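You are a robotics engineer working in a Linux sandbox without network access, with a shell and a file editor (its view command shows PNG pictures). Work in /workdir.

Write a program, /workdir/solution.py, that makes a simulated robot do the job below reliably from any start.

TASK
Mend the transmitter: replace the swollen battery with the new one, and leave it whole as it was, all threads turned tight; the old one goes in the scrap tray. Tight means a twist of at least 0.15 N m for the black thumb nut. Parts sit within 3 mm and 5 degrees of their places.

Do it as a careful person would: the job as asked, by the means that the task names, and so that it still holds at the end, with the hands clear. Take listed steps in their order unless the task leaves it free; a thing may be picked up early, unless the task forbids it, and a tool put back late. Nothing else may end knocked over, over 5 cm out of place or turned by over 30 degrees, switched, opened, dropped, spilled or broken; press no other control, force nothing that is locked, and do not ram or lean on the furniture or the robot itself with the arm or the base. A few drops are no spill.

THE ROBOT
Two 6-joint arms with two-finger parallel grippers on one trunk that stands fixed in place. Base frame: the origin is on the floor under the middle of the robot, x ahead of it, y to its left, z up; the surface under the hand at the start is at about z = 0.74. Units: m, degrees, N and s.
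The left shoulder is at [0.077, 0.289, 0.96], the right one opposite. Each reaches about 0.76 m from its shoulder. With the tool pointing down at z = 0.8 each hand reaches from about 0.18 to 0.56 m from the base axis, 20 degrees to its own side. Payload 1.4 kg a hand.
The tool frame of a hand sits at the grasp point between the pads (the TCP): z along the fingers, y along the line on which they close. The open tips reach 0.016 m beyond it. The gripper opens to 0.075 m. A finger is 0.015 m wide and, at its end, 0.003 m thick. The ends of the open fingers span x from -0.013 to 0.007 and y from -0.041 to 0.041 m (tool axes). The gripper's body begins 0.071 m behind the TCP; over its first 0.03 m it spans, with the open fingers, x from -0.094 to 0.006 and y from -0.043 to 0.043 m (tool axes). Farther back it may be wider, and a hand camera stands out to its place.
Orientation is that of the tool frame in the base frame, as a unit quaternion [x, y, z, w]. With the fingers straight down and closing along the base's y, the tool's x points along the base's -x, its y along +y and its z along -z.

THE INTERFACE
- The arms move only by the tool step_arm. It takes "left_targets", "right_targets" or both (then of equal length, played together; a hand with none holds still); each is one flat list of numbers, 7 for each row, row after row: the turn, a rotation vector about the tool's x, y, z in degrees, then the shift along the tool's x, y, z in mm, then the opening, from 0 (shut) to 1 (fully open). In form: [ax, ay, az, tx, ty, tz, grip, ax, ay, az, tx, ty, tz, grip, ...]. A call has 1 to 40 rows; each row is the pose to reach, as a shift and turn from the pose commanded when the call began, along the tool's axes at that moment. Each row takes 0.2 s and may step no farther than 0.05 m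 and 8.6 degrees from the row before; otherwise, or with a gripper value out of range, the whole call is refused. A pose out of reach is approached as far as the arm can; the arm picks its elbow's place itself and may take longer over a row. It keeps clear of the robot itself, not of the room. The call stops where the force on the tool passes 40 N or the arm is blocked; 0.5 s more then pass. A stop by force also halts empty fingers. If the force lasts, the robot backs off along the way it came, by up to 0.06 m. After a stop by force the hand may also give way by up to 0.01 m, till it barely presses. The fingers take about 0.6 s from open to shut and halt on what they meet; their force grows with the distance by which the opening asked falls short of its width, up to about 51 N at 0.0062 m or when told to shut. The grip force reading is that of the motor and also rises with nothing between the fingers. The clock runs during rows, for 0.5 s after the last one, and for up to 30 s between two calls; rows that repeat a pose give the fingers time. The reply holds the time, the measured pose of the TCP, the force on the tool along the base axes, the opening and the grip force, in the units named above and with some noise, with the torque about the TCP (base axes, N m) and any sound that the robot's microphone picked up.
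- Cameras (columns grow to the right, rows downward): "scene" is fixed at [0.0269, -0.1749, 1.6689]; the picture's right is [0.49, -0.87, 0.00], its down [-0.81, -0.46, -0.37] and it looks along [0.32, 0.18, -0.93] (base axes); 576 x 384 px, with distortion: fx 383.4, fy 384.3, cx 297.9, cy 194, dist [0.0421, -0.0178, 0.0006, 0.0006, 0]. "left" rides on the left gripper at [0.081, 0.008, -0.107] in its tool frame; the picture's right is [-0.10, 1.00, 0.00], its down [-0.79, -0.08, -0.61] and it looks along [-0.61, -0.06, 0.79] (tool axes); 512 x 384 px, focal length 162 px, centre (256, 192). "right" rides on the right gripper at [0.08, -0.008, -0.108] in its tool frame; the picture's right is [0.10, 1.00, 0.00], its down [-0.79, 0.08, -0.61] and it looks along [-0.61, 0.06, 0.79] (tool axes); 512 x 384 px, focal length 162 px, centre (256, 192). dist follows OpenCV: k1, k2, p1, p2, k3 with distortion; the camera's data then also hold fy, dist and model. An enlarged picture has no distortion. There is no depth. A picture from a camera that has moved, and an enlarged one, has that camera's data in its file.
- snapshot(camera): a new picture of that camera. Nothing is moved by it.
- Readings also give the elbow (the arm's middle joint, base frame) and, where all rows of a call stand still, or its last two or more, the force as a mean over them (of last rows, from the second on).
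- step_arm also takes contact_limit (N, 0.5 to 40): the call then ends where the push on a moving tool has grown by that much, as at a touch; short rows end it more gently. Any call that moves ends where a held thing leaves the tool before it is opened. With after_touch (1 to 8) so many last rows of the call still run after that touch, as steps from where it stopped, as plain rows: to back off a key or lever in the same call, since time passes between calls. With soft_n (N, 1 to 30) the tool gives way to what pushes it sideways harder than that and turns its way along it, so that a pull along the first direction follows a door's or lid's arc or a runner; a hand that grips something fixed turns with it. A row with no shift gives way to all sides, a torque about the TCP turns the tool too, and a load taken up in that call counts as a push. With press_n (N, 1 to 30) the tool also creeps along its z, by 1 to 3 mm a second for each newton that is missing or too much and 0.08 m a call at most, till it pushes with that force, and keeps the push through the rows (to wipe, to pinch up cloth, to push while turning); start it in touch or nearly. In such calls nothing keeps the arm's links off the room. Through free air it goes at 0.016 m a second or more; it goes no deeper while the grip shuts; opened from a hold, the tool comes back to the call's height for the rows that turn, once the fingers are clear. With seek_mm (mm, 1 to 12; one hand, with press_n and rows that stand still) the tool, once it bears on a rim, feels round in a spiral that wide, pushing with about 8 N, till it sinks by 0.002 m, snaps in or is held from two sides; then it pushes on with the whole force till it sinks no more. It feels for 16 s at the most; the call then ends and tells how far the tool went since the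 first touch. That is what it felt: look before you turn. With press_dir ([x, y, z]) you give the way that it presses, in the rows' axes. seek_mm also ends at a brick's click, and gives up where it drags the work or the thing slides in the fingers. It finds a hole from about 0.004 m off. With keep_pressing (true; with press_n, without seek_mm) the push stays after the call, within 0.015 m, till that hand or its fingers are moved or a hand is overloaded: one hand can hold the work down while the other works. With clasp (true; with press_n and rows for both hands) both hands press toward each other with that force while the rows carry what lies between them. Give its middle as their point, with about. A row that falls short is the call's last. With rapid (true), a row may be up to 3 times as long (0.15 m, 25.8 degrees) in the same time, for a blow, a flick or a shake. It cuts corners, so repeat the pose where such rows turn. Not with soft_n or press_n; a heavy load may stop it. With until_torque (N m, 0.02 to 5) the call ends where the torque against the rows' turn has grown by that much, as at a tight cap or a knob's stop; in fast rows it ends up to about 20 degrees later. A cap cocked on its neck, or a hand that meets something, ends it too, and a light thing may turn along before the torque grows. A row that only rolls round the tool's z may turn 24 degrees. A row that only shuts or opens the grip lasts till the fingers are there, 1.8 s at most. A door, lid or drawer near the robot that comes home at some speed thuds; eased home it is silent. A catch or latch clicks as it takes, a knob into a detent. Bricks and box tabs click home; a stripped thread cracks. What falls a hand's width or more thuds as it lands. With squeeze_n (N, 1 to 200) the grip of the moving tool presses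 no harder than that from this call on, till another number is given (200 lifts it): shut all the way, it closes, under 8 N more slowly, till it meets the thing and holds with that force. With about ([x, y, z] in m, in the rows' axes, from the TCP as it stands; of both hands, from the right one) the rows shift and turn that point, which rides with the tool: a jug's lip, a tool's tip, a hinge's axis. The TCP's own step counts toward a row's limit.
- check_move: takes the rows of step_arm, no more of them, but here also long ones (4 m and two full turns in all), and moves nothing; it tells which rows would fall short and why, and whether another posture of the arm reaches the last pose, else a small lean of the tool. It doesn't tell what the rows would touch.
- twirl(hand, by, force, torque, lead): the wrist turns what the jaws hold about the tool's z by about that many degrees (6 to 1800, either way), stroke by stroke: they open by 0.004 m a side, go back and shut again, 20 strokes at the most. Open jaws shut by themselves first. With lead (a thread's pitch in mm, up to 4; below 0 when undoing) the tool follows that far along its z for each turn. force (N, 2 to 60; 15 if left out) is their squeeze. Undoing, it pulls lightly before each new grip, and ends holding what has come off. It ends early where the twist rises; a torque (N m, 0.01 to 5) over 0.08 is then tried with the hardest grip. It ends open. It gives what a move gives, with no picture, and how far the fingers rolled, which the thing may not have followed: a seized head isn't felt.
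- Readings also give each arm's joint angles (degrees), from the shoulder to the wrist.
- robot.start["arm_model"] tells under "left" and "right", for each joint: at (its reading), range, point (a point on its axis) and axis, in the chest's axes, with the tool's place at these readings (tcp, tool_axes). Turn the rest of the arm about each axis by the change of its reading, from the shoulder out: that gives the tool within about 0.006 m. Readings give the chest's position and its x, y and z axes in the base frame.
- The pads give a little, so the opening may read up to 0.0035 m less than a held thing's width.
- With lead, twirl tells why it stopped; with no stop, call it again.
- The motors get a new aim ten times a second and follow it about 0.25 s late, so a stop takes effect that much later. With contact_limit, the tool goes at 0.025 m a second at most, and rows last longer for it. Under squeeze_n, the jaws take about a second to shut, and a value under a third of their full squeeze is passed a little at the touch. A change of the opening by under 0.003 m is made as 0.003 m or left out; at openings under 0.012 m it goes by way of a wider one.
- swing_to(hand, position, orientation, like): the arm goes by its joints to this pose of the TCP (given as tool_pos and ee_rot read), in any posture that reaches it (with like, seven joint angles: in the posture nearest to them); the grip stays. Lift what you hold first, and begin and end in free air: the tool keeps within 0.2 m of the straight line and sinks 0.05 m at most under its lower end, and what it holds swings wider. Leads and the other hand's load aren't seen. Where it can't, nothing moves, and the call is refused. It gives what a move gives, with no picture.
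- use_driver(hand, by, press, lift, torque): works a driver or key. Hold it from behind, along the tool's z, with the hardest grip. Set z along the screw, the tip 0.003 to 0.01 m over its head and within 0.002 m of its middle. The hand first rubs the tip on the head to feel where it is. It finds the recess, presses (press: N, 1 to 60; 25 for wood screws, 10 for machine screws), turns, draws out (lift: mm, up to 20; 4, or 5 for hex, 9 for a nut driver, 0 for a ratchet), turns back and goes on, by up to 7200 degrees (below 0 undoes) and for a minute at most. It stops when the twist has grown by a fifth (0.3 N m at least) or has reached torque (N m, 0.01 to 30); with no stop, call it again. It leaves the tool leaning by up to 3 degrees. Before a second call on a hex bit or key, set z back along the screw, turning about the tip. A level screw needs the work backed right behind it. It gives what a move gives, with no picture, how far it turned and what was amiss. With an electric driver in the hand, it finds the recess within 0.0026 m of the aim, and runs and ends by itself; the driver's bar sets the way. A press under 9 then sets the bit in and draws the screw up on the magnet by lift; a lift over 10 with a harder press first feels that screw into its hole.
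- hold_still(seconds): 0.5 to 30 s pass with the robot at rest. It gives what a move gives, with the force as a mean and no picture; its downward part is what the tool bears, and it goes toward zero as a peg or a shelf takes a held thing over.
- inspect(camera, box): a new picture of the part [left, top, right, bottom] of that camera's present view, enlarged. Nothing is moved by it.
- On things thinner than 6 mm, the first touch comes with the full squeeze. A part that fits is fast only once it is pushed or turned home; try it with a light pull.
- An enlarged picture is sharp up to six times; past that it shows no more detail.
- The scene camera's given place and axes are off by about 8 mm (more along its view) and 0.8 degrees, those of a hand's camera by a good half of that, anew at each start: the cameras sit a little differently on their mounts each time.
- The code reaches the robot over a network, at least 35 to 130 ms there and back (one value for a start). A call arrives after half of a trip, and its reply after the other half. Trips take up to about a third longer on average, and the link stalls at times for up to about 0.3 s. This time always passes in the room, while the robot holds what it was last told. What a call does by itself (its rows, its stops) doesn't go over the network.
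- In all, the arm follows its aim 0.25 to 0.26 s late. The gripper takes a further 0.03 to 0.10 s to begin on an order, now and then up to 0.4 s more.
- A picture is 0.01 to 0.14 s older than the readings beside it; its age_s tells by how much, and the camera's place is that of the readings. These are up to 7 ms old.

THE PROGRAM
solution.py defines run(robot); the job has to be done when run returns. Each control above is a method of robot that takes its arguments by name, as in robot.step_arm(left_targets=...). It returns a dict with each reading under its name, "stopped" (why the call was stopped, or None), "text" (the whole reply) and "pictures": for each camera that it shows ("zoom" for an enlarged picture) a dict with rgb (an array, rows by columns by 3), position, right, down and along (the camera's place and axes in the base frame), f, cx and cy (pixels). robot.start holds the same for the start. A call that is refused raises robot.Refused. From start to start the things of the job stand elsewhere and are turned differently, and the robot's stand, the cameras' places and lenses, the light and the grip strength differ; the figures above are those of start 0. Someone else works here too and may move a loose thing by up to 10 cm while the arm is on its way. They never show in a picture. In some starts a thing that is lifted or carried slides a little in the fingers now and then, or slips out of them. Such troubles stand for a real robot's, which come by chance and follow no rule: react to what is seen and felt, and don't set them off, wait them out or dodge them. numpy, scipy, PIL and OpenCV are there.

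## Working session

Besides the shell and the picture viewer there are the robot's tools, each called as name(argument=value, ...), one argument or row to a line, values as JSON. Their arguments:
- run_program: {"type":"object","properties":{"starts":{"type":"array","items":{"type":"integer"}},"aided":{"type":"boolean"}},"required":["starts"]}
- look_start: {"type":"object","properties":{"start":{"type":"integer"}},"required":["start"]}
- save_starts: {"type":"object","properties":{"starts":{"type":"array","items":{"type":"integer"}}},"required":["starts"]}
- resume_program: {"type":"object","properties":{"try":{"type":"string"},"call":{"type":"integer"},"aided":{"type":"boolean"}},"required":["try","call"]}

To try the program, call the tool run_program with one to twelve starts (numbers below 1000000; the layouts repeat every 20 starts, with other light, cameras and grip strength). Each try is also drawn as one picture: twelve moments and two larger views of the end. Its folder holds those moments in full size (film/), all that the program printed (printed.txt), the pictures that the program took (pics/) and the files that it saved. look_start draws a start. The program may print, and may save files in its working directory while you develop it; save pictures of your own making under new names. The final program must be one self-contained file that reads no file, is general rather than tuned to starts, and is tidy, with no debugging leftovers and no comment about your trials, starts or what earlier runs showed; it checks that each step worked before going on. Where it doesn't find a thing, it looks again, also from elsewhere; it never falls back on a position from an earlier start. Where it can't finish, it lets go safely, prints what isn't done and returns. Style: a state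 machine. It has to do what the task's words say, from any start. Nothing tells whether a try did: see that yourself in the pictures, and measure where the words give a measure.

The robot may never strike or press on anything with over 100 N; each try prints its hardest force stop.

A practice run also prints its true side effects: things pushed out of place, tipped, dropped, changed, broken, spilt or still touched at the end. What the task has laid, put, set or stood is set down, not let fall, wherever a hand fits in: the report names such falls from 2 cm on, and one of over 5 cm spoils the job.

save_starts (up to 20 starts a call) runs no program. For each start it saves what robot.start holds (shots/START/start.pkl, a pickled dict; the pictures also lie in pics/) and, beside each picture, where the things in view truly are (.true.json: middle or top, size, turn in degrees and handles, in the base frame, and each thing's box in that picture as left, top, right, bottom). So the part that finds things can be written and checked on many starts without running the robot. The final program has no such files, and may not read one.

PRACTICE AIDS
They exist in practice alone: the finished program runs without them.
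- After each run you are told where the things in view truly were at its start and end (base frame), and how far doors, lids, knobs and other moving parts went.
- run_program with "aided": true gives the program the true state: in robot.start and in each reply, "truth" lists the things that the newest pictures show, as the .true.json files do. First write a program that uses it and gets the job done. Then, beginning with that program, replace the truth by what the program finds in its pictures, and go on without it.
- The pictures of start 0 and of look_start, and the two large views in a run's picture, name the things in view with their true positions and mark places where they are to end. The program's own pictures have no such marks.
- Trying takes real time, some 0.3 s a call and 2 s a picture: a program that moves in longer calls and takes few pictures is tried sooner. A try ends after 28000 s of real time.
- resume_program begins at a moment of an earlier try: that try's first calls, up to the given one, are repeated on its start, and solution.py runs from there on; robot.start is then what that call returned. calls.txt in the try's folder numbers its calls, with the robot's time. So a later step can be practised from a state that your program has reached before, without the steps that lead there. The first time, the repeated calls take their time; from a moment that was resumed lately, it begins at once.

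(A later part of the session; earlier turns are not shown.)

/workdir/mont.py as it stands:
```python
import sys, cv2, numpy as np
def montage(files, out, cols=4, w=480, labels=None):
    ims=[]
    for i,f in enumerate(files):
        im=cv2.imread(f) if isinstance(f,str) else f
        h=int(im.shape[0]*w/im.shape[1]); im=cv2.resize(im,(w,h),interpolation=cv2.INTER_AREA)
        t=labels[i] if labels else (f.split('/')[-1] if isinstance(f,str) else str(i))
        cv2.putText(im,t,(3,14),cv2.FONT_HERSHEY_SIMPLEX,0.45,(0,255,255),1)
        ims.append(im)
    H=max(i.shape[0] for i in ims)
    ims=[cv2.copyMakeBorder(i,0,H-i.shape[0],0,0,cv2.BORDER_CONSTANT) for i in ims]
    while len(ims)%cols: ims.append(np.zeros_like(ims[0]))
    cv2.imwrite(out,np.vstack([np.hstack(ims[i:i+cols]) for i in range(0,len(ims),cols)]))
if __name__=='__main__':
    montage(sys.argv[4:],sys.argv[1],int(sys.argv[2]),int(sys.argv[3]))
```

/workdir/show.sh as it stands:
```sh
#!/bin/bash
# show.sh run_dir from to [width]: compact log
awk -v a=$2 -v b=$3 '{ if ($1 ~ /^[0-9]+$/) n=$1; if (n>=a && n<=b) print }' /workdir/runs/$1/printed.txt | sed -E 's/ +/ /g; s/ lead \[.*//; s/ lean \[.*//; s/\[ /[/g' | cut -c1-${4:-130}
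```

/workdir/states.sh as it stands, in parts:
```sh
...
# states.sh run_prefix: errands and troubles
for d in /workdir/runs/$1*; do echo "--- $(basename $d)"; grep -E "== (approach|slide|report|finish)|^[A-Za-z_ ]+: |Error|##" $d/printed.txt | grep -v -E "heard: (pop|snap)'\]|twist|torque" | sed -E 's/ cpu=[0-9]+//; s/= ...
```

```bash
cd /workdir && for d in runs/028*; do echo "--- $d"; grep -E "INJECT|^[a-z_]+: |Error|truth.*(knob)|STOPPED|Not done|== (approach|finish)" $d/printed.txt | awk '/INJECT drop/{f=1;print;next} /truth/{if(f&&n<2){print;n++};next} {f=0;n=0;print}' | sed -E 's/ +/ /g; s/ cpu=[0-9]+//; s/(blue )?stick knob//' | cut -c1-100 | head -28; done
```

```text
--- runs/028_start0
 26 == approach t=40  table
 51 == approach t=69  table
 66 INJECT drop  9
 truth  [480. 345. 749.] yaw 4.0 tilt 0 rel [-158.8 274.5 9. ]
 truth  [385. 153. 749.] yaw -52.0 tilt 0 rel [-65.9 81.4 9. ]
carry: the  has left the fingers
 73 == approach t=100  table
pick: the fingers have missed the 
 95 == approach t=128  seat
 95 INJECT move  [478.4 339.2 740.1 y-0.0 t0.3] [544.7 406.8 740.1 y-0.0 t0.3]
 100 == approach t=132  table
 103 == approach t=139  table
 108 == approach t=143  seat
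 268 == approach t=238  seat
 279 == approach t=266  seat
 289 == approach t=295  seat
 289 INJECT move  [384.1 157.2 743.9 y0.0 t0.2] [459.8 221.6 743.9 y0.0 t0.2]
 294 == approach t=302  seat
 304 == approach t=330  seat
 314 == approach t=360  seat
 324 == approach t=390  seat
 334 == approach t=420  seat
 344 == approach t=449  seat
 354 == approach t=479  seat
 364 == approach t=507  seat
 374 == approach t=535  seat
 384 == approach t=564  seat
 394 == approach t=594  seat
--- runs/028_start1
 26 == approach t=38  table
 39 INJECT drop  9
 truth  [281. 360. 749.] yaw 69.0 tilt 180 rel [-29. -96.7 9. ]
 truth  [314. 221. 790.] yaw -129.0 tilt 0 rel [58.2 16.4 50. ]
carry: the  has left the fingers
 46 == approach t=59  table
 59 INJECT drop  14
 truth  [281. 360. 749.] yaw 69.0 tilt 180 rel [-29. -96.7 9. ]
 truth  [506. 318. 752.] yaw -41.0 tilt 83 rel [-138. 104.6 12. ]
carry: the  has left the fingers
 66 == approach t=87  table
 88 == approach t=118  seat
 88 INJECT move  [276.2 361.7 740.2 y0.0 t0.0] [323.3 402.6 740.2 y0.0 t0.0]
 93 == approach t=122  seat
pick: the  is not where it was
 103 == approach t=137  seat
 109 == approach t=142  seat
pick: the  is not where it was
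 119 == approach t=163  seat
pick: the  is not where it was
 129 == approach t=182  seat
 134 == approach t=188  seat
 140 == approach t=194  seat
pick: the  is not where it was
STOPPED
--- runs/028_start13
 25 == approach t=37  table
 48 == approach t=61  table
 64 INJECT drop  11
 truth  [521. 250. 749.] yaw -93.0 tilt 0 rel [-102.5 180.6 9. ]
 truth  [514. 186. 749.] yaw -92.0 tilt 0 rel [-38.1 180.3 9. ]
carry: the  has left the fingers
 71 == approach t=86  seat
 71 INJECT move  [518.1 259.9 741.2 y-90.0 t0.2] [559.5 319.0 741.2 y-90.0 t0.2]
 75 == approach t=95  seat
 128 == approach t=132  seat
 141 INJECT drop  3
 truth  [353. 223. 790.] yaw -93.0 tilt 0 rel [-58.1 16.3 50. ]
 truth  [511. 187. 749.] yaw -92.0 tilt 0 rel [-38.8 177.2 9. ]
carry: the  has left the fingers
 148 == approach t=150  seat
 205 == finish t=191  seat
--- runs/028_start14
 26 == approach t=43  table
 45 INJECT drop  10
 truth  [354. 345. 749.] yaw -145.0 tilt 0 rel [ 72.6 -116.3 9. ]
 truth  [455. 258. 790.] yaw -137.0 tilt 0 rel [58.1 16.2 50. ]
carry: the  has left the fingers
 52 == approach t=74  table
 67 INJECT drop  9
 truth  [354. 345. 749.] yaw -145.0 tilt 0 rel [ 72.6 -116.3 9. ]
 truth  [444. 102. 749.] yaw -145.0 tilt 0 rel [172.5 122.8 9. ]
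carry: the  has left the fingers
 74 == approach t=99  seat
 137 == approach t=152  seat
 137 INJECT move  [442.0 97.7 742.4 y-0.0 t0.1] [380.2 90.3 742.4 y-0.0 t0.1]
 140 == approach t=155  seat
 213 == finish t=208  seat
--- runs/028_start15
 26 == approach t=38  table
 50 == approach t=62  table
 74 == approach t=88  seat
 149 == approach t=138  seat
 163 INJECT drop  4
 truth  [366. 102. 790.] yaw -117.0 tilt 0 rel [-58.2 16.5 50. ]
 truth  [383. 257. 749.] yaw 31.0 tilt 0 rel [-212.1 41.6 9. ]
carry: the  has left the fingers
 170 == approach t=164  seat
 224 == finish t=213  seat
--- runs/028_start3
 37 == approach t=48  table
 60 == approach t=70  table
 83 == approach t=93  seat
 96 INJECT drop  10
 truth  [428. 239. 788.] yaw 161.0 tilt 180 rel [-79.2 -19.8 48. ]
 truth  [338. 465. 749.] yaw -80.0 tilt 0 rel [ -59.2 -262.3 9. ]
carry: the  has left the fingers
plan: no way is seen to bring the  to the seat
plan: no way is seen to bring the  to the seat
plan: no way is seen to bring the  to the seat
plan: no way is seen to bring the  to the seat
STOPPED
--- runs/028_start6
 39 == approach t=56  table
 57 INJECT drop  6
 truth  [392. 355. 749.] yaw -74.0 tilt 0 rel [-184.5 -69.9 9. ]
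 truth  [412. 99. 790.] yaw -105.0 tilt 0 rel [57.6 15.7 50. ]
carry: the  has left the fingers
 64 == approach t=81  table
 77 INJECT drop  1
 truth  [392. 355. 749.] yaw -74.0 tilt 0 rel [-184.5 -69.9 9. ]
 truth  [397. 110. 791.] yaw -115.0 tilt 83 rel [50.9 -1.7 51. ]
carry: the  has left the fingers
 84 == approach t=104  table
carry: the  cannot be brought to the table in this grasp
carry: the  cannot be brought to the table in this grasp
carry: the  cannot be brought to the table in this grasp
carry: the  cannot be brought to the table in this grasp
STOPPED
--- runs/028_start8
 26 == approach t=36  table
 53 == approach t=65  table
 68 INJECT drop  7
 truth  [298. 278. 749.] yaw -59.0 tilt 0 rel [-116.6 -106.1 9. ]
 truth  [420. 217. 791.] yaw -32.0 tilt 83 rel [-43.2 8.9 51. ]
carry: the  has left the fingers
 75 == approach t=86  table
 100 == approach t=115  seat
 150 == approach t=154  seat
 150 INJECT move  [547.2 341.4 741.5 y3.0 t0.1] [550.3 426.8 741.5 y3.0 t0.1]
 153 == approach t=157  seat
insert: the  does not go in
 441 INJECT drop  2
 truth  [426. 232. 790.] yaw -80.0 tilt 0 rel [-57.5 16.4 50. ]
 truth  [451. 105. 788.] yaw -41.0 tilt 180 rel [71.4 28. 48. ]
carry: the  has left the fingers
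 448 == approach t=325  seat
 466 INJECT drop  1
 truth  [426. 233. 790.] yaw -79.0 tilt 0 rel [-58. 16.4 50. ]
 truth  [454. 99. 788.] yaw -52.0 tilt 180 rel [78.4 27.9 48. ]
carry: the  has left the fingers
 473 == approach t=350  seat
 478 == approach t=354  seat
insert: the  does not go in
release: the  is not where it was
 728 == approach t=510  seat
pick: the  is not where it was
STOPPED
```

```bash
cd /workdir && ls runs/028_start1/fit_00[4-9]*knob* runs/028_start8/fit_00[7-9]*knob* runs/028_start6/fit_00[89]*knob* runs/028_start3/fit_010*knob* | sed 's/runs.028_start//; s/_stickknob.jpg//; s/fit_//' | tr '\n' ' '
```

```text
1/0046 1/0058 1/0066 1/0068 1/0070 1/0078 1/0080 1/0082 1/0088 1/0090 1/0091 1/0093 1/0095 1/0096 1/0098 1/0099 3/0103 6/0084 6/0086 6/0088 6/0098 8/0075 8/0077 8/0079 8/0080 8/0088 8/0090 8/0093 8/0099 
```

```bash
cd /workdir && f(){ echo runs/028_start$1/fit_$2_stickknob.jpg; }; python3 mont.py m.png 4 370 $(f 1 0046) $(f 1 0093) $(f 1 0095) $(f 3 0103) $(f 1 0066) $(f 1 0070) $(f 1 0078) $(f 1 0088) $(f 8 0075) $(f 8 0079) $(f 8 0099) $(f 6 0088); ./show.sh 028_start8 72 100 140 | grep -v ' \. ' | head -30;  ./show.sh 028_start6 84 104 140 | head -40
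```

```text
 75 fit stick knob q=0.44 d [-0.5 1.1 2.7] [0. 0. -3.] at [446.8 218.5 742.7 y-3.0 t0.0]
 75 fit stick knob q=0.41 d [4.7 -1.8 -10. ] [-0. 0. 3.] at [437.2 220.1 758.0 y3.0 t0.0]
 75 fit stick knob q=0.61 d [-1.5 1.1 7.7] [0. -0. 165.1] at [445.8 218.5 747.7 y165.1 t0.0]
 75 fit stick knob q=0.79 d [-4.3 2. 9.1] [0.8 -0.9 79.5] at [428.2 223.9 777.1 y79.5 t1.1]
 75 == plan t=86 cpu=8 stick knob table
 75 plan stick knob table 16.60 left [3.5 0.0 17.9 y180.0 t30.0] table
 75 == approach t=86 cpu=9 stick knob table
 77 fit stick knob q=0.82 d [-8.1 6.2 -1.1] [0. 0.5 -3.9] at [420.7 217.1 775.9 y75.6 t0.6]
 77 == pick t=91 cpu=9 stick knob table
 79 fit stick knob q=0.74 d [0.4 0.4 0.8] [-0. -0. 0.1] at [420.4 217.6 776.7 y75.7 t0.6]
 80 fit stick knob q=0.70 d [0.2 0.4 2.7] [0. 0.4 0.4] at [420.3 217.4 778.6 y76.0 t0.2]
 88 fit stick knob q=0.73 d [2.9 0. -0. ] [-0. -0. -0.] at [420.3 218.8 777.8 y75.4 t0.2]
 88 == lift t=101 cpu=9 stick knob table
 90 fit stick knob q=0.73 d [-0. -0.2 -0. ] [0. -0. -0.] at [421.0 218.6 795.7 y75.3 t0.2]
 91 fit transmitter q=1.00 d [-2.1 1.9 -0.3] [-2. 0.8 -0.4] at [415.8 172.8 739.7 y-81.5 t2.2]
 91 == carry t=103 cpu=10 stick knob table
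 93 fit stick knob q=0.60 d [-0. -0. -0.] [0. -0. -0.] at [567.7 341.8 781.3 y0.2 t71.6]
 93 == set_down t=110 cpu=10 stick knob table
 96 ground -0.22
 96 == release t=113 cpu=10 stick knob table
 99 fit stick knob q=0.72 d [-7.6 3.8 1.6] [-0.1 -0. 3. ] at [547.2 341.4 741.5 y3.0 t0.1]
 100 fit stick knob q=0.69 d [-6.1 3.7 2.3] [-0.1 -0.2 0. ] at [548.7 341.3 742.2 y0.0 t0.2]
 100 == plan t=115 cpu=11 stick knob table
 100 plan stick knob seat 12.05 left [-0.0 0.0 16.0 y180.0 t0.0] seat
 100 == approach t=115 cpu=11 stick knob seat
 84 fit stick knob q=0.51 d [0.5 1.4 0.2] [-0. 0. -3.] at [401.5 127.3 740.2 y-3.0 t0.0]
 84 fit stick knob q=0.45 d [4.6 11.1 -23.3] [-0. 0. 0.] at [400.3 125.4 744.7 y0.0 t0.0]
 84 fit stick knob q=0.90 d [-6. -13. 33.2] [-0.5 0.2 142.6] at [395.0 112.9 773.2 y142.6 t0.4]
 84 fit stick knob q=0.89 d [-1.2 -2.2 6.9] [-0.2 0.1 143.4] at [394.5 112.1 774.9 y143.4 t0.1]
 84 == plan t=104 cpu=9 stick knob table
 84 plan stick knob table 13.81 left [3.7 -0.0 15.9 y-0.0 t42.0] table
 84 == approach t=104 cpu=9 stick knob table
 85 . l t111 [367.5 133.8 819.3 y142.5 t42.2] F [-0.8 0.3 2.2] Mz 0.01 w37.6
 86 fit stick knob q=0.88 d [-10.3 -3.2 0.3] [0. -0.4 6.1] at [405.1 109.1 773.6 y148.8 t0.1]
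 86 == pick t=111 cpu=9 stick knob table
 87 . l t113 [387.2 120.0 802.9 y148.6 t41.5] F [-2.2 1.3 0.8] Mz -0.04 w37.6
 88 fit stick knob q=0.79 d [3. 1.4 1.2] [0. -0.1 -1.9] at [401.9 109.5 774.8 y146.9 t0.1]
 89 . l t114 [389.0 118.1 809.4 y146.7 t42.4] F [0.1 -0.4 -0.8] Mz -0.02 w37.6
 90 . l t115 [386.9 119.3 808.1 y146.4 t41.8] F [0.1 -1. -1. ] Mz -0.01 w37.6
 91 . l t117 [397.1 112.2 792.6 y147.0 t41.8] F [-3.4 1.6 4.1] Mz -0.02 w37.6
 92 . l t118 [399.4 111.8 792.4 y146.5 t42.2] F [-2.2 1.2 2.3] Mz -0.02 w37.6
 93 . l t119 [400.5 110.5 792.5 y146.9 t42.2] F [-1.4 2.6 2.1] Mz -0.04 w37.6
 94 . l t121 [401.0 110.2 792.4 y146.6 t42.5] F [-0.5 1.2 2.2] Mz -0.04 w37.6
 95 . l t122 [401.0 110.5 792.1 y146.4 t42.7] F [-1.2 0.8 2.7] Mz 0.03 w37.6
 96 . l t123 [402.4 110.0 792.0 y146.4 t43.2] F [-2.4 1.7 5.4] Mz 0.05 w37.6
 97 . l t124 [403.7 110.7 792.0 y146.2 t43.4] F [0.1 -0.2 2.4] Mz 0.01 w22.8
 98 fit stick knob q=0.58 d [8.2 0.1 0. ] [-0. 0. 0.] at [400.3 113.1 776.1 y147.1 t1.7]
 98 == lift t=124 cpu=10 stick knob table
 99 . l t126 [402.5 111.3 809.6 y146.2 t43.1] F [-0.9 0.6 -1.5] Mz -0.01 w22.8
 100 fit stick knob q=0.61 d [-0.1 -0.4 -0.1] [0.1 0. -0. ] at [399.4 114.1 793.6 y147.1 t1.4]
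 101 fit transmitter q=0.92 d [-7.6 5.6 -0.8] [1.3 3.5 2.5] at [423.1 160.8 739.2 y-108.9 t3.7]
 101 == carry t=126 cpu=10 stick knob table
carry: the stick knob cannot be brought to the table in this grasp
 101 == recover t=126 cpu=10 stick knob table
 102 . l t128 [400.8 112.0 843.8 y149.6 t42.6] F [0.4 0.7 -1.9] Mz -0.02 w22.8
 102 == carry t=128 cpu=10 stick knob table
carry: the stick knob cannot be brought to the table in this grasp
 102 == recover t=128 cpu=10 stick knob table
 103 . l t129 [400.2 112.6 845.4 y149.6 t42.6] F [0.9 1. -1.7] Mz -0.05 w22.8
 103 == carry t=129 cpu=10 stick knob table
carry: the stick knob cannot be brought to the table in this grasp
 103 == recover t=129 cpu=10 stick knob table
 104 . l t130 [399.0 112.6 844.7 y149.6 t42.3] F [0.3 0.3 -0.5] Mz -0.04 w22.8
 104 == carry t=130 cpu=10 stick knob table
carry: the stick knob cannot be brought to the table in this grasp
```

View /workdir/m.png

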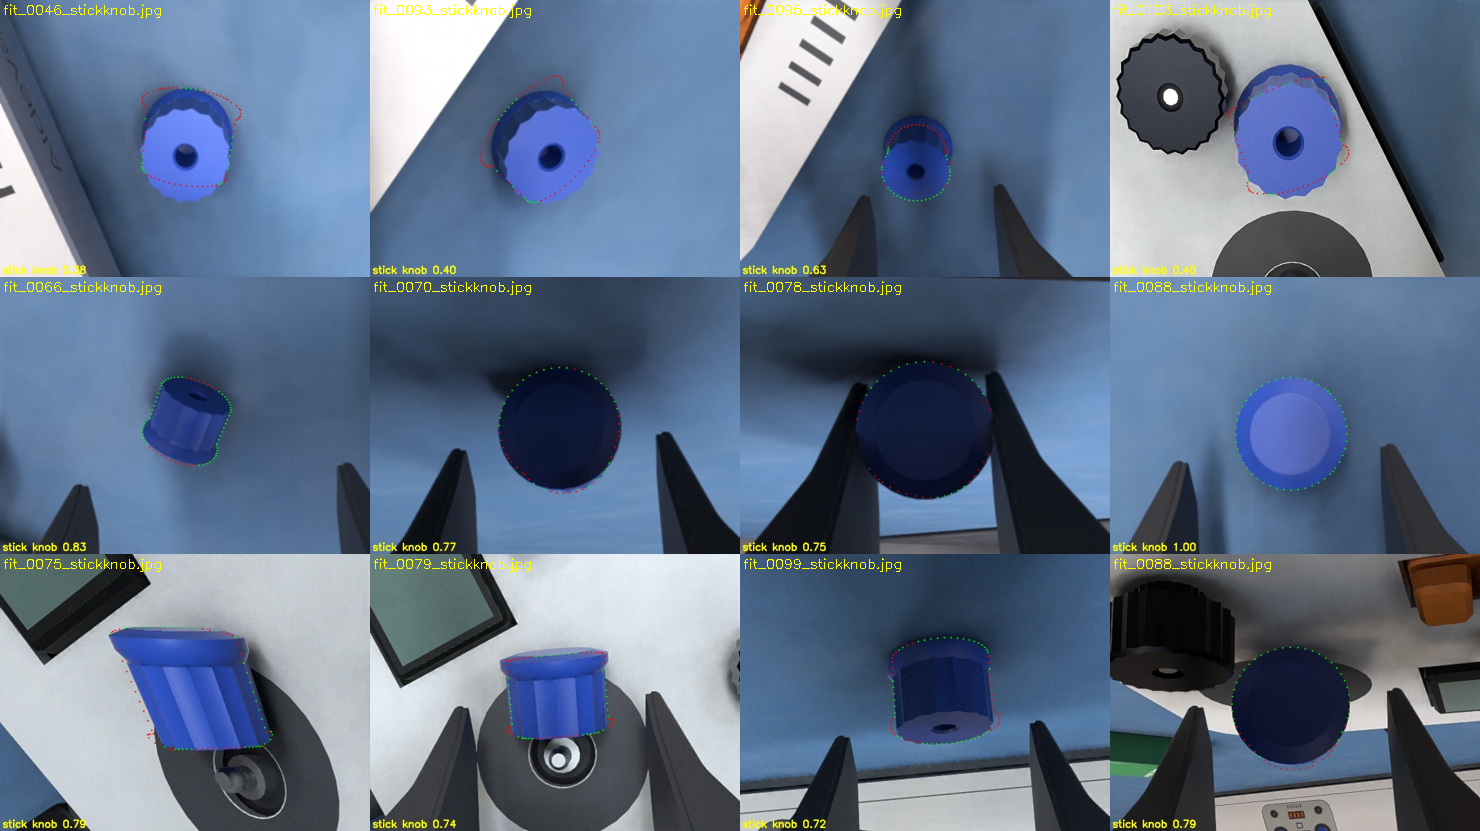

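```bash
cd /workdir && ./show.sh 028_start0 73 135 125 | grep -v -E ' \. |truth' | head -48; echo; ./show.sh 028_start0 108 268 125 | grep -E 'dipped|sunk' ; ./show.sh 028_start0 289 304 125 | grep -v ' \. '; ./show.sh 028_start3 100 103 125| grep fit
```

```text
 73 fit stick knob q=0.99 d [0.7 0.6 -0.9] [-0. -0.1 0. ] at [378.3 157.3 739.1 y0.0 t0.1]
 73 == plan t=100 cpu=10 stick knob table
 73 plan stick knob table 62.89 left [0.0 0.0 16.0 y60.0 t0.0] table
 73 == approach t=100 cpu=10 stick knob table
 75 fit stick knob q=0.93 d [10.4 1. 0.6] [0. -0.2 -0. ] at [388.6 158.3 739.7 y-0.0 t0.2]
 75 == pick t=103 cpu=10 stick knob table
 77 fit stick knob q=0.95 d [0.8 1.4 0.7] [0. -0. 0.] at [389.4 159.6 740.4 y-0.0 t0.2]
pick: the fingers have missed the stick knob
 91 == recover t=120 cpu=10 stick knob table
 95 fit transmitter q=1.00 d [-1.2 -3.6 5.2] [-0.3 0.2 -0.5] at [366.8 59.5 745.2 y-54.5 t0.4]
 95 == plan t=128 cpu=10 stick knob table
 95 plan stick knob seat 12.77 left [0.0 0.0 16.0 y90.0 t0.0] seat
 95 == approach t=128 cpu=11 stick knob seat
 95 INJECT move stick knob [478.4 339.2 740.1 y-0.0 t0.3] [544.7 406.8 740.1 y-0.0 t0.3]
 97 fit stick knob q=0.03 d [-21.3 -11.4 -0. ] [-0. -0. 3.] at [523.3 395.4 740.2 y3.0 t0.3]
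 98 fit stick knob q=0.07 d [-19.7 -8.5 3.5] [-0. -0. -0.] at [525.0 398.4 743.7 y-0.0 t0.3]
 100 fit stick knob q=0.55 d [-31.8 -19.5 18.7] [0. 0. -0.] at [512.9 387.3 758.7 y-0.0 t0.1]
 100 fit stick knob q=0.75 d [-32. -21.4 17.9] [0. -0. 84.3] at [512.7 385.5 757.9 y84.3 t0.0]
 100 == plan t=132 cpu=15 stick knob seat
 100 plan stick knob table 66.26 left [0.0 -0.0 16.0 y-0.0 t0.0] table
 100 == approach t=132 cpu=15 stick knob table
 102 fit stick knob q=0.52 d [-19.4 22.4 0. ] [0. 0.1 -4.8] at [488.5 368.4 758.0 y79.5 t0.1]
 103 fit stick knob q=0.61 d [-24. 23.1 0.1] [0. -0.4 -0.9] at [487.3 363.9 758.1 y83.5 t0.4]
 103 == plan t=139 cpu=16 stick knob table
 103 plan stick knob table 65.42 left [0.0 -0.0 16.0 y-0.0 t0.0] table
 103 == approach t=139 cpu=16 stick knob table
 105 fit stick knob q=0.30 d [-3.9 2.6 -3.6] [0. -0.1 1.6] at [484.3 360.3 754.4 y85.0 t0.5]
 106 fit stick knob q=0.31 d [-4.4 3.1 -3.6] [0. -0.1 9.5] at [483.7 359.9 754.4 y93.0 t0.5]
 108 fit stick knob q=0.99 d [-1.5 -4.7 -5.5] [0.1 0.1 -0. ] at [481.4 344.3 734.5 y0.0 t0.1]
 108 == plan t=143 cpu=17 stick knob table
 108 plan stick knob seat 12.80 left [0.0 0.0 16.0 y90.0 t0.0] seat
 108 == approach t=143 cpu=17 stick knob seat
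 110 fit stick knob q=0.96 d [0.2 -0.1 0.7] [0.1 0. -0. ] at [481.7 344.2 735.1 y-0.0 t0.2]
 110 == pick t=146 cpu=17 stick knob seat
 112 fit stick knob q=0.92 d [-0.5 0.4 0.2] [0. 0. -0.] at [481.2 344.6 735.3 y-0.0 t0.2]
 124 fit stick knob q=0.86 d [-0.1 0.7 -0. ] [-0. 0. -0.] at [476.1 345.5 733.8 y0.3 t0.3]
 124 == lift t=160 cpu=17 stick knob seat
 126 fit stick knob q=0.96 d [0. 0.1 0.1] [0. -0. -0.] at [472.1 346.1 748.8 y0.4 t0.9]
 126 == carry t=162 cpu=18 stick knob seat
 128 fit stick knob q=0.96 d [-0. 0.1 0.1] [0. -0. 0.] at [342.4 116.0 815.6 y-24.6 t1.0]
 129 fit transmitter q=1.00 d [0.3 -2.6 -4.8] [0.6 0.3 0. ] at [365.3 57.8 735.2 y-54.5 t0.6]
 129 == insert t=166 cpu=18 stick knob seat
 131 fit stick knob q=0.79 d [-0. 0.1 0.1] [0. 0. 0.] at [343.4 113.2 796.9 y-24.7 t0.3]
 132 fit track q=1.00 d [0.3 0.5 -0.2] [0.1 0. -0. ] at [365.3 56.9 739.8 y-54.5 t0.1]
 132 align [-0.5 -1.2 16.2 y0.0 t0.4] miss [-3.1 -1.8] h [5.2]
 134 fit track q=1.00 d [-0.1 0.8 -0.3] [0. 0. 0.1] at [365.9 57.4 739.7 y-54.4 t0.1]
 134 align [2.7 1.0 15.7 y-0.0 t0.5] miss [0.4 0.4] h [4.7]

 147 dipped [1.9 0.9 11.3 y-0.0 t0.2] [0.3]
 165 dipped [1.7 0.8 11.4 y-0.0 t0.6] [0.4]
 208 dipped [1.9 -0.6 11.6 y0.0 t0.3] [0.6]
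 242 dipped [2.2 0.6 11.6 y-0.0 t0.4] [0.6]
 254 dipped [-0.4 -0.0 5.7 y-0.0 t1.4] [-5.3]
 259 sunk [-0.1 -0.2 1.7 y0.0 t0.1]
 289 fit stick knob q=0.81 d [-6. 3.1 3.9] [-0.2 0. 0. ] at [384.1 157.2 743.9 y0.0 t0.2]
 289 fit stick knob q=0.51 d [2.4 -2. -15.4] [-0.1 -0.2 -43.5] at [392.6 152.2 724.6 y-43.5 t0.2]
 289 == plan t=295 cpu=55 stick knob seat
 289 plan stick knob seat 44.54 left [-0.0 -0.0 16.0 y-120.0 t0.0] seat
 289 == approach t=295 cpu=56 stick knob seat
 289 INJECT move stick knob [384.1 157.2 743.9 y0.0 t0.2] [459.8 221.6 743.9 y0.0 t0.2]
 291 fit stick knob q=0.01 d [-9. -22.2 0. ] [-0. -0. -0.] at [450.9 199.3 744.0 y0.0 t0.2]
 292 fit stick knob q=0.17 d [-28.7 -48.1 3.6] [-0. -0. 0.] at [431.2 173.4 747.6 y0.0 t0.2]
 294 fit stick knob q=0.81 d [2.5 -1.9 4.1] [-0. 0. 0.] at [380.2 155.5 744.1 y0.0 t0.0]
 294 fit stick knob q=0.32 d [5.8 -4.1 23.1] [-0.2 0. 169.6] at [383.5 153.3 763.1 y169.6 t0.2]
 294 == plan t=302 cpu=57 stick knob seat
 294 plan stick knob seat 47.80 left [-0.0 -0.0 16.0 y-120.0 t0.0] seat
 294 == approach t=302 cpu=58 stick knob seat
 296 fit stick knob q=0.52 d [0.8 -3. -1.3] [-0. -0. 0.] at [381.0 152.5 742.7 y0.0 t0.0]
 297 fit stick knob q=0.51 d [0.9 -2.9 -1.4] [-0.1 -0. -0. ] at [381.1 152.6 742.6 y-0.0 t0.1]
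 299 fit stick knob q=0.53 d [-4.8 -3.8 1.2] [-0. 0. -0.] at [381.6 153.2 741.2 y-0.0 t0.0]
 299 fit stick knob q=0.52 d [4.3 7.1 -26.5] [-0. -0. 0.] at [381.5 153.1 741.5 y0.0 t0.0]
 299 fit stick knob q=0.34 d [2.2 1.7 3.9] [-0. 0. -143.2] at [388.6 158.7 743.9 y-143.2 t0.0]
 299 fit stick knob q=0.33 d [11.3 12.8 -23.5] [0.1 0. -141.7] at [388.5 158.8 744.5 y-141.7 t0.0]
 300 fit stick knob q=0.52 d [1.5 -2.3 1.5] [-0. 0. 0.] at [381.8 153.2 741.5 y-0.0 t0.0]
 300 fit stick knob q=1.00 d [-36.9 -35. 15.7] [0. 0. 0.] at [335.2 109.7 783.7 y0.0 t0.0]
 300 fit stick knob q=0.40 d [-39.2 -37.7 19.8] [-0. -0. 2.3] at [341.0 117.8 759.8 y2.3 t0.0]
 300 fit stick knob q=0.51 d [-34.7 -30.4 17.1] [-0.1 0.1 72.9] at [337.4 114.3 785.1 y72.9 t0.2]
 301 fit stick knob q=0.52 d [1.7 -2.8 3.1] [0. -0. -0.] at [381.9 152.7 743.1 y-0.0 t0.0]
 301 fit stick knob q=0.48 d [8.5 5.2 -12.5] [-0.1 0.1 79.5] at [388.8 160.7 727.5 y79.5 t0.1]
 304 fit stick knob q=0.79 d [-6.1 2.2 4.2] [-0.1 -0. 0. ] at [384.1 157.2 744.2 y0.0 t0.1]
 304 fit stick knob q=0.55 d [2.8 -2.6 -18.7] [0.4 -0.1 131.9] at [393.0 152.3 721.3 y131.9 t0.3]
 304 == plan t=330 cpu=77 stick knob seat
 304 plan stick knob seat 44.54 left [-0.0 -0.0 16.0 y-120.0 t0.0] seat
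 304 == approach t=330 cpu=78 stick knob seat
 103 fit stick knob q=0.81 d [0.4 5.2 19.9] [-0. -0. -0.] at [429.5 224.0 759.9 y-0.0 t0.0]
 103 fit stick knob q=0.81 d [-1.1 -0.8 -9. ] [0. -0. -0.] at [429.4 223.9 759.0 y-0.0 t0.0]
 103 fit stick knob q=0.37 d [0.5 5.9 19.6] [0. -0. 79.7] at [429.6 224.8 759.6 y79.7 t0.0]
 103 fit stick knob q=0.40 d [-0.3 2.5 4.1] [0.1 0.1 -89.2] at [430.2 227.1 772.1 y-89.2 t0.1]
```

```bash
cd /workdir && ls && wc -l src/*.py x/*.py && cat build.sh && cat src/geo.py
```

```text
bak
build.sh
dev
lay.png
m.png
mont.py
old
pics
resume.sh
runs
shots
show.sh
solution.py
src
start0
states.sh
t
x
  346 src/arm.py
   99 src/dbg.py
  112 src/geo.py
  809 src/job.py
  220 src/see.py
  262 src/things.py
   27 x/bat1.py
   14 x/hold.py
   31 x/inject.py
    8 x/knobs.py
   21 x/nut1.py
    1 x/p1.py
   13 x/stair.py
    1 x/stop.py
   21 x/swing.py
 1985 total
#!/bin/bash
# build.sh [final | ck_file] [extra.py]: src/*.py -> solution.py (with dev hooks unless final)
cd /workdir
cat src/geo.py src/see.py src/arm.py src/things.py src/job.py | grep -v -E '^from (geo|see|arm|things|job) import' > /tmp/all.py
if [ "$1" == final ]; then
  grep -v -E '^\s*trace(_[a-z]+)?\(' /tmp/all.py | python3 -c "import re,sys; sys.stdout.write(re.sub(r'\n{4,}','\n\n\n',sys.stdin.read()))" > solution.py
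else
  cat /tmp/all.py src/dbg.py > solution.py
  for f in "$@"; do
    case $f in
      *.pkl) python3 - "$f" >> solution.py <<'P'
import sys,base64,os,zlib
f=sys.argv[1]; n=int(os.path.basename(f).split('_')[1])
print('RESUME=(%d,%r)'%(n,base64.b64encode(zlib.compress(open(f,'rb').read())).decode()))
print('try',os.path.basename(os.path.dirname(f)),'call',n,file=sys.stderr)
P
      ;;
      *) cat $f >> solution.py;;
    esac
  done
fi
python3 -c "import ast;ast.parse(open('/workdir/solution.py').read())"
"""Swap the battery of the transmitter.

Lengths are in mm, angles in degrees, poses are 4x4 matrices in the base frame. The frame of a
thing has its origin in the middle of its underside; on the transmitter, y points to the antennas.
The hand cameras measure every thing by fitting its edges. The job is the state machine in Job.
"""
import contextlib
import itertools

import cv2
import numpy as np
from scipy.spatial import ConvexHull
from scipy.spatial.transform import Rotation

TABLE = 740.0


class Trouble(Exception):
    """A step did not work."""


# ---------------------------------------------------------------- geometry

def pose(R=None, p=(0, 0, 0)):
    T = np.eye(4)
    if R is not None:
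        T[:3, :3] = R
    T[:3, 3] = p
    return T


def inv(T):
    return pose(T[:3, :3].T, -T[:3, :3].T @ T[:3, 3])


def turn(vector):
    return cv2.Rodrigues(np.radians(np.asarray(vector, float)))[0]


def turn_of(T):
    return Rotation.from_matrix(T[:3, :3]).as_rotvec(degrees=True)


def flat(x, y, z, yaw=0.0):
    """A level pose, or a stack of them where the arguments are arrays."""
    x, y, z, yaw = np.broadcast_arrays(x, y, z, np.radians(yaw))
    T = np.zeros(x.shape + (4, 4)) + np.eye(4)
    T[..., 0, 0] = T[..., 1, 1] = np.cos(yaw)
    T[..., 1, 0], T[..., 0, 1] = np.sin(yaw), -np.sin(yaw)
    T[..., :3, 3] = np.stack([x, y, z], -1)
    return T


def raised(T, height):
    return flat(0, 0, height) @ T


def yaw_of(T):
    return np.degrees(np.arctan2(T[1, 0], T[0, 0]))


def tilt_of(T):
    return np.degrees(np.arccos(np.clip(T[2, 2], -1, 1)))


def gap(A, B):
    """The distance of two poses along the table."""
    return np.linalg.norm(A[..., :2, 3] - B[..., :2, 3], axis=-1)


def apply(T, points):
    return np.asarray(points, float) @ np.swapaxes(T[..., :3, :3], -1, -2) + (T[:3, 3] if T.ndim == 2 else T[..., None, :3, 3])


def line(start, goal, step):
    """Poses from start to goal, at most step apart."""
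    v, d = turn_of(goal @ inv(start)), goal[:3, 3] - start[:3, 3]
    n = int(np.ceil(max(1, np.linalg.norm(v) / 6.5, np.linalg.norm(d) / step)))
    return np.array([pose(turn(v * k) @ start[:3, :3], start[:3, 3] + d * k) for k in np.arange(1, n + 1) / n])


def box(x, y, w, h, r=0.0, n=3):
    """The outline of a rectangle whose corners are rounded with radius r."""
    corners = []
    for k, (sx, sy) in enumerate([(1, 1), (-1, 1), (-1, -1), (1, -1)]):
        a = np.radians(90 * k + np.linspace(0, 90, n + 1 if r else 1))
        corners += list(np.c_[x + sx * (w / 2 - r) + r * np.cos(a), y + sy * (h / 2 - r) + r * np.sin(a)])
    return np.array(corners)


def disc(x, y, r, n=24):
    a = np.arange(n) * 2 * np.pi / n
    return np.c_[x + r * np.cos(a), y + r * np.sin(a)]


def at_height(outline, *heights):
    return np.vstack([np.c_[outline, np.full(len(outline), z)] for z in heights])


def solid(points):
    """The bounding planes of a convex body."""
    return np.unique(ConvexHull(points).equations.round(4), axis=0)


def hidden(planes, eye, points):
    """Whether the solid lies between the eye and each point."""
    start, slope = points @ planes[:, :3].T + planes[:, 3] + 0.15, (eye - points) @ planes[:, :3].T
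    t = -start / np.where(slope == 0, 1e-9, slope)
    return np.where(slope < 0, t, 0.0).max(1).clip(0) < np.where(slope >= 0, t, 1.0).min(1).clip(None, 1)


DOWN = pose(turn([0, 180, 0]))
```

```bash
cd /workdir && cat src/see.py
```

```text
from geo import *


# ---------------------------------------------------------------- seeing

# Weights of red, green and blue under which the inside of an edge is brighter than its outside.
LIGHT = np.array([1, 1, 1]) / 3
WHITE = np.array([0.7, 0.3, 0.0])
BLUE = np.array([0.0, -1.0, 0.72])
ORANGE = np.array([1.0, 0.0, -1.0])
GREEN = np.array([-0.5, 1.0, -0.5])
LEAF = np.array([-0.6, 0.9, -0.6])
RED = np.array([1.0, -1.0, 0.0])
BEIGE = np.array([0.0, 1.0, -0.75])


class View:
    """A picture of a hand camera."""

    def __init__(self, picture):
        self.rgb, self.f = picture['rgb'], picture['f']
        self.centre = np.array([picture['cx'], picture['cy']]) - 0.5
        axes = np.array([picture['right'], picture['down'], picture['along']]).T
        self.told = pose(Rotation.from_matrix(axes).as_matrix(), 1000 * np.array(picture['position']))
        self.size = np.array(self.rgb.shape[1::-1])
        self.blurs = {}

    def smooth(self, sigma):
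        if sigma not in self.blurs:
            self.blurs[sigma] = cv2.GaussianBlur(self.rgb.astype(np.float32), (0, 0), sigma)
        return self.blurs[sigma]

    def project(self, points):
        return points[..., :2] / np.maximum(points[..., 2:], 1.0) * self.f + self.centre

    def shows(self, points, covers=()):
        """Which points lie in the picture and behind none of the covers: pairs of solids and their pose."""
        uv = self.project(points)
        ok = (points[:, 2] > 20) & (uv > 3).all(1) & (uv < self.size - 4).all(1)
        for solids, T in covers:
            back = inv(T)
            for planes in solids:
                ok[ok] = ~hidden(planes, back[:3, 3], apply(back, points[ok]))
        return ok

    def mask(self, colour):
        """The pixels of a named colour, told by the logarithms of their ratios."""
        r, g, b = np.log(self.smooth(0.6) + 4).transpose(2, 0, 1)
        warm, cold, bright = r - g, b - g, np.maximum(r, np.maximum(g, b))
        top = (warm < -0.13) & (cold > 0.08) & (cold < 0.42)
        bright -= np.median(bright[top]) if top.mean() > 0.05 else 5.1
        return {'table': top & (bright > -1.1),
                'white': (np.abs(warm) < 0.12) & (np.abs(cold) < 0.12) & (bright > -0.35),
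                'orange': (warm > 0.3) & (warm < 0.95) & (cold < -0.45),
                'green': (warm < -0.15) & (cold < -0.1),
                'red': (warm > 0.6) & (cold > -0.35),
                'blue': (cold > 0.52) & (cold + warm > 0.1),
                'black': (bright < -1.15) | ((np.abs(warm) < 0.13) & (np.abs(cold) < 0.25) & (bright < -0.4))}[colour]

    def blobs(self, colour):
        """The ray to each patch of a colour, and its area at unit distance."""
        _, _, stats, middles = cv2.connectedComponentsWithStats(self.mask(colour).astype(np.uint8))
        return [(np.append((uv - self.centre) / self.f, 1), area / self.f ** 2)
                for uv, area in zip(middles[1:], stats[1:, 4]) if area >= 6]


def sample(image, uv):
    uv = uv.astype(np.float32)
    return cv2.remap(image, uv[..., 0], uv[..., 1], cv2.INTER_LINEAR, borderMode=cv2.BORDER_REPLICATE)


class Shape:
    """What a thing looks like: edge points, bodies that show a silhouette, and solids that hide."""

    def __init__(self):
        self.points, self.tangents, self.contrasts = np.zeros((3, 0, 3))
        self.bodies, self.solids = [], []

    def edge(self, corners, contrast, step=3.0, closed=True):
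        for a, b in zip(corners, np.roll(corners, -1, 0) if closed else corners[1:]):
            length = np.linalg.norm(b - a)
            n = max(1, round(length / step))
            self.points = np.vstack([self.points, a + (b - a) * (np.arange(n)[:, None] + 0.5) / n])
            self.tangents = np.vstack([self.tangents, np.tile((b - a) / length, (n, 1))])
            self.contrasts = np.vstack([self.contrasts, np.tile(contrast, (n, 1))])
        return self

    def loop(self, outline, z, contrast, step=3.0):
        return self.edge(at_height(outline, z), contrast, step)

    def body(self, contrast, step, *pieces):
        """Add a body, given by the corners of its convex pieces."""
        self.bodies.append((contrast, step, pieces))
        return self

    def block(self, outline, bottom, top):
        self.solids.append(solid(at_height(outline, bottom, top)))
        return self

    def add(self, other, T):
        self.points = np.vstack([self.points, apply(T, other.points)])
        self.tangents = np.vstack([self.tangents, other.tangents @ T[:3, :3].T])
        self.contrasts = np.vstack([self.contrasts, other.contrasts])
        self.bodies += [(contrast, step, [apply(T, piece) for piece in pieces]) for contrast, step, pieces in other.bodies]
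        self.solids += [planes @ inv(T) for planes in other.solids]
        return self

    def seen_from(self, eye):
        """The shape with the silhouettes of its bodies turned into edges."""
        seen = Shape().add(self, np.eye(4))
        for contrast, step, pieces in self.bodies:
            ahead = pieces[0].mean(0) - eye
            right = np.cross(ahead, [0.01, 0.02, 1.0])

            def image(points):
                rays = (points - eye) @ np.array([right, np.cross(right, ahead), ahead]).T
                return rays / rays[:, 2:]

            hulls = [ConvexHull(image(piece)[:, :2]) for piece in pieces]
            for piece, hull in zip(pieces, hulls):
                rim = Shape().edge(piece[hull.vertices], contrast, step)
                outer = np.all([(image(rim.points) @ other.equations.T).max(1) > -1e-6 for other in hulls], 0)
                rim.points, rim.tangents, rim.contrasts = rim.points[outer], rim.tangents[outer], rim.contrasts[outer]
                seen.add(rim, np.eye(4))
        return seen


def edges_in(view, shape, T, covers=()):
    """The visible edge points of a shape at T: their indices, pixels and inward normals."""
    points = apply(T, shape.points)
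    i = np.flatnonzero(view.shows(points, [(shape.solids, T), *covers]))
    uv = view.project(points[i])
    along = view.project(points[i] + 0.1 * shape.tangents[i] @ T[:3, :3].T) - uv
    return i, uv, np.c_[along[:, 1], -along[:, 0]] / (np.linalg.norm(along, axis=1)[:, None] + 1e-9)


def match(view, uv, normals, contrasts, reach):
    """The offset along each normal to the nearest good edge, and its strength."""
    step = 0.5 if reach <= 8 else 1.0
    s = np.arange(-reach - 2 * step, reach + 2.01 * step, step)
    colours = sample(view.smooth(0.7 if reach <= 8 else 1.2), uv[:, None] + s[None, :, None] * normals[:, None])
    level = np.einsum('nsc,nc->ns', colours, contrasts)
    rise = (level[:, 2:] - level[:, :-2]) / (2 * step)
    a, b, c, s = rise[:, :-2], rise[:, 1:-1], rise[:, 2:], s[2:-2]
    merit = np.where((b >= a) & (b > c), np.sqrt(b.clip(0)) * np.exp(-0.5 * (s / (0.7 * reach)) ** 2), 0)
    n, k = np.arange(len(uv)), merit.argmax(1)
    a, b, c = a[n, k], b[n, k], c[n, k]
    offset = s[k] + step * 0.5 * (a - c) / np.minimum(a - 2 * b + c, -1e-6)
    return offset.clip(-reach, reach), np.where(merit[n, k] > 0, b, 0)


def fit(view, shape, start, covers, doubt, reaches):
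    """The pose, in the camera's frame, that lays the shape on the picture's edges, and the share that fits.

    doubt tells how far the start may be off in each shift and turn, along the shape's axes."""
    T, firm = start, 1 / np.square(doubt)
    for reach in reaches:
        i, uv, normals = edges_in(view, shape, T, covers)
        if len(i) < 8:
            return T, 0.0
        offset, strength = match(view, uv, normals, shape.contrasts[i], reach)
        found, trust = uv + offset[:, None] * normals, (strength / 4).clip(0, 1) ** 2
        for _ in range(5):
            P = apply(T, shape.points[i])
            error = ((found - view.project(P)) * normals).sum(1)
            slope = np.c_[normals, -(normals * P[:, :2]).sum(1) / P[:, 2]] * view.f / P[:, 2:] @ T[:3, :3]
            J = np.c_[slope, np.radians(np.cross(shape.points[i], slope))]
            weight = trust * (P[:, 2] / view.f / (1 + (error / (0.25 * reach)) ** 2) / 0.6) ** 2
            back = inv(T) @ start
            d = np.linalg.solve(J.T @ (J * weight[:, None]) + np.diag(firm),
                                J.T @ (weight * error) + firm * np.r_[back[:3, 3], turn_of(back)])
            T = T @ pose(turn(d[3:]), d[:3])
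    return T, float(np.mean(trust * (np.abs(error) < np.maximum(1.3, 0.5 * view.f / P[:, 2]))))


def scan(view, shape, T, covers, span, yaws):
    """The likeliest poses of the shape within span of T in its own plane, turned by any of the yaws."""
    middle = shape.seen_from(inv(T)[:3, 3]).points
    scale = view.f / max(apply(T, middle.mean(0))[2], 20)
    step = max(1.0, min(3.0, np.linalg.norm(middle.std(0)) / 8), 1.5 / scale, span / 40)
    sigma = round(max(1.0, 0.6 * step * scale), 1)
    gx, gy = (cv2.Sobel(view.smooth(sigma), -1, *d) * sigma / 8 for d in ((1, 0), (0, 1)))
    s = np.arange(-np.ceil(span / step), np.ceil(span / step) + 1) * step
    shifts = np.array([(x, y, 0) for x in s for y in s if np.hypot(x, y) <= span + step])
    found = []
    for yaw in yaws:
        S = T @ flat(0, 0, 0, yaw)
        seen = shape.seen_from(inv(S)[:3, 3])
        i, _, normals = edges_in(view, seen, S, covers)
        if len(i) < 8:
            continue
        some = np.linspace(0, len(i) - 1, min(len(i), 160)).astype(int)
        i, normals = i[some], normals[some]
        uv = view.project(apply(S, seen.points[i]) + (shifts @ S[:3, :3].T)[:, None])
        rise = np.einsum('snc,nc->sn', sample(gx, uv) * normals[:, :1] + sample(gy, uv) * normals[:, 1:], seen.contrasts[i])
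        rise[((uv < 0) | (uv > view.size)).any(2)] = 0
        score = np.tanh(rise / 12).mean(1)
        found.append((score.max(), S @ pose(None, shifts[score.argmax()])))
    return [S for _, S in sorted(found, key=lambda f: -f[0])[:3]]


def locate(view, shape, guess, covers, doubt, span=0, yaws=(0,)):
    """The best fit of the shape near a guess, and its quality."""
    best = guess, 0.0

    def starts():
        yield from scan(view, shape, guess, covers, span, yaws) if span else [guess]
        yield from scan(view, shape, best[0], covers, 8, (-3, 0, 3))
        for rise in (1.2, -1.2) if span else ():
            farther = 1 + rise * doubt[2] / min(guess[:3, 2] @ guess[:3, 3], -50)
            yield from scan(view, shape, pose(guess[:3, :3], farther * guess[:3, 3]), covers, span, yaws)[:2]

    for start in starts():
        for reaches in ((14, 10, 7, 5, 3, 3), (7, 5, 3, 3)):
            found = fit(view, shape.seen_from(inv(start)[:3, 3]), start, covers, doubt, reaches)
            if found[1] > 1.05 * best[1]:
                best = found
            if best[1] > 0.8:
                return best
    return best
```

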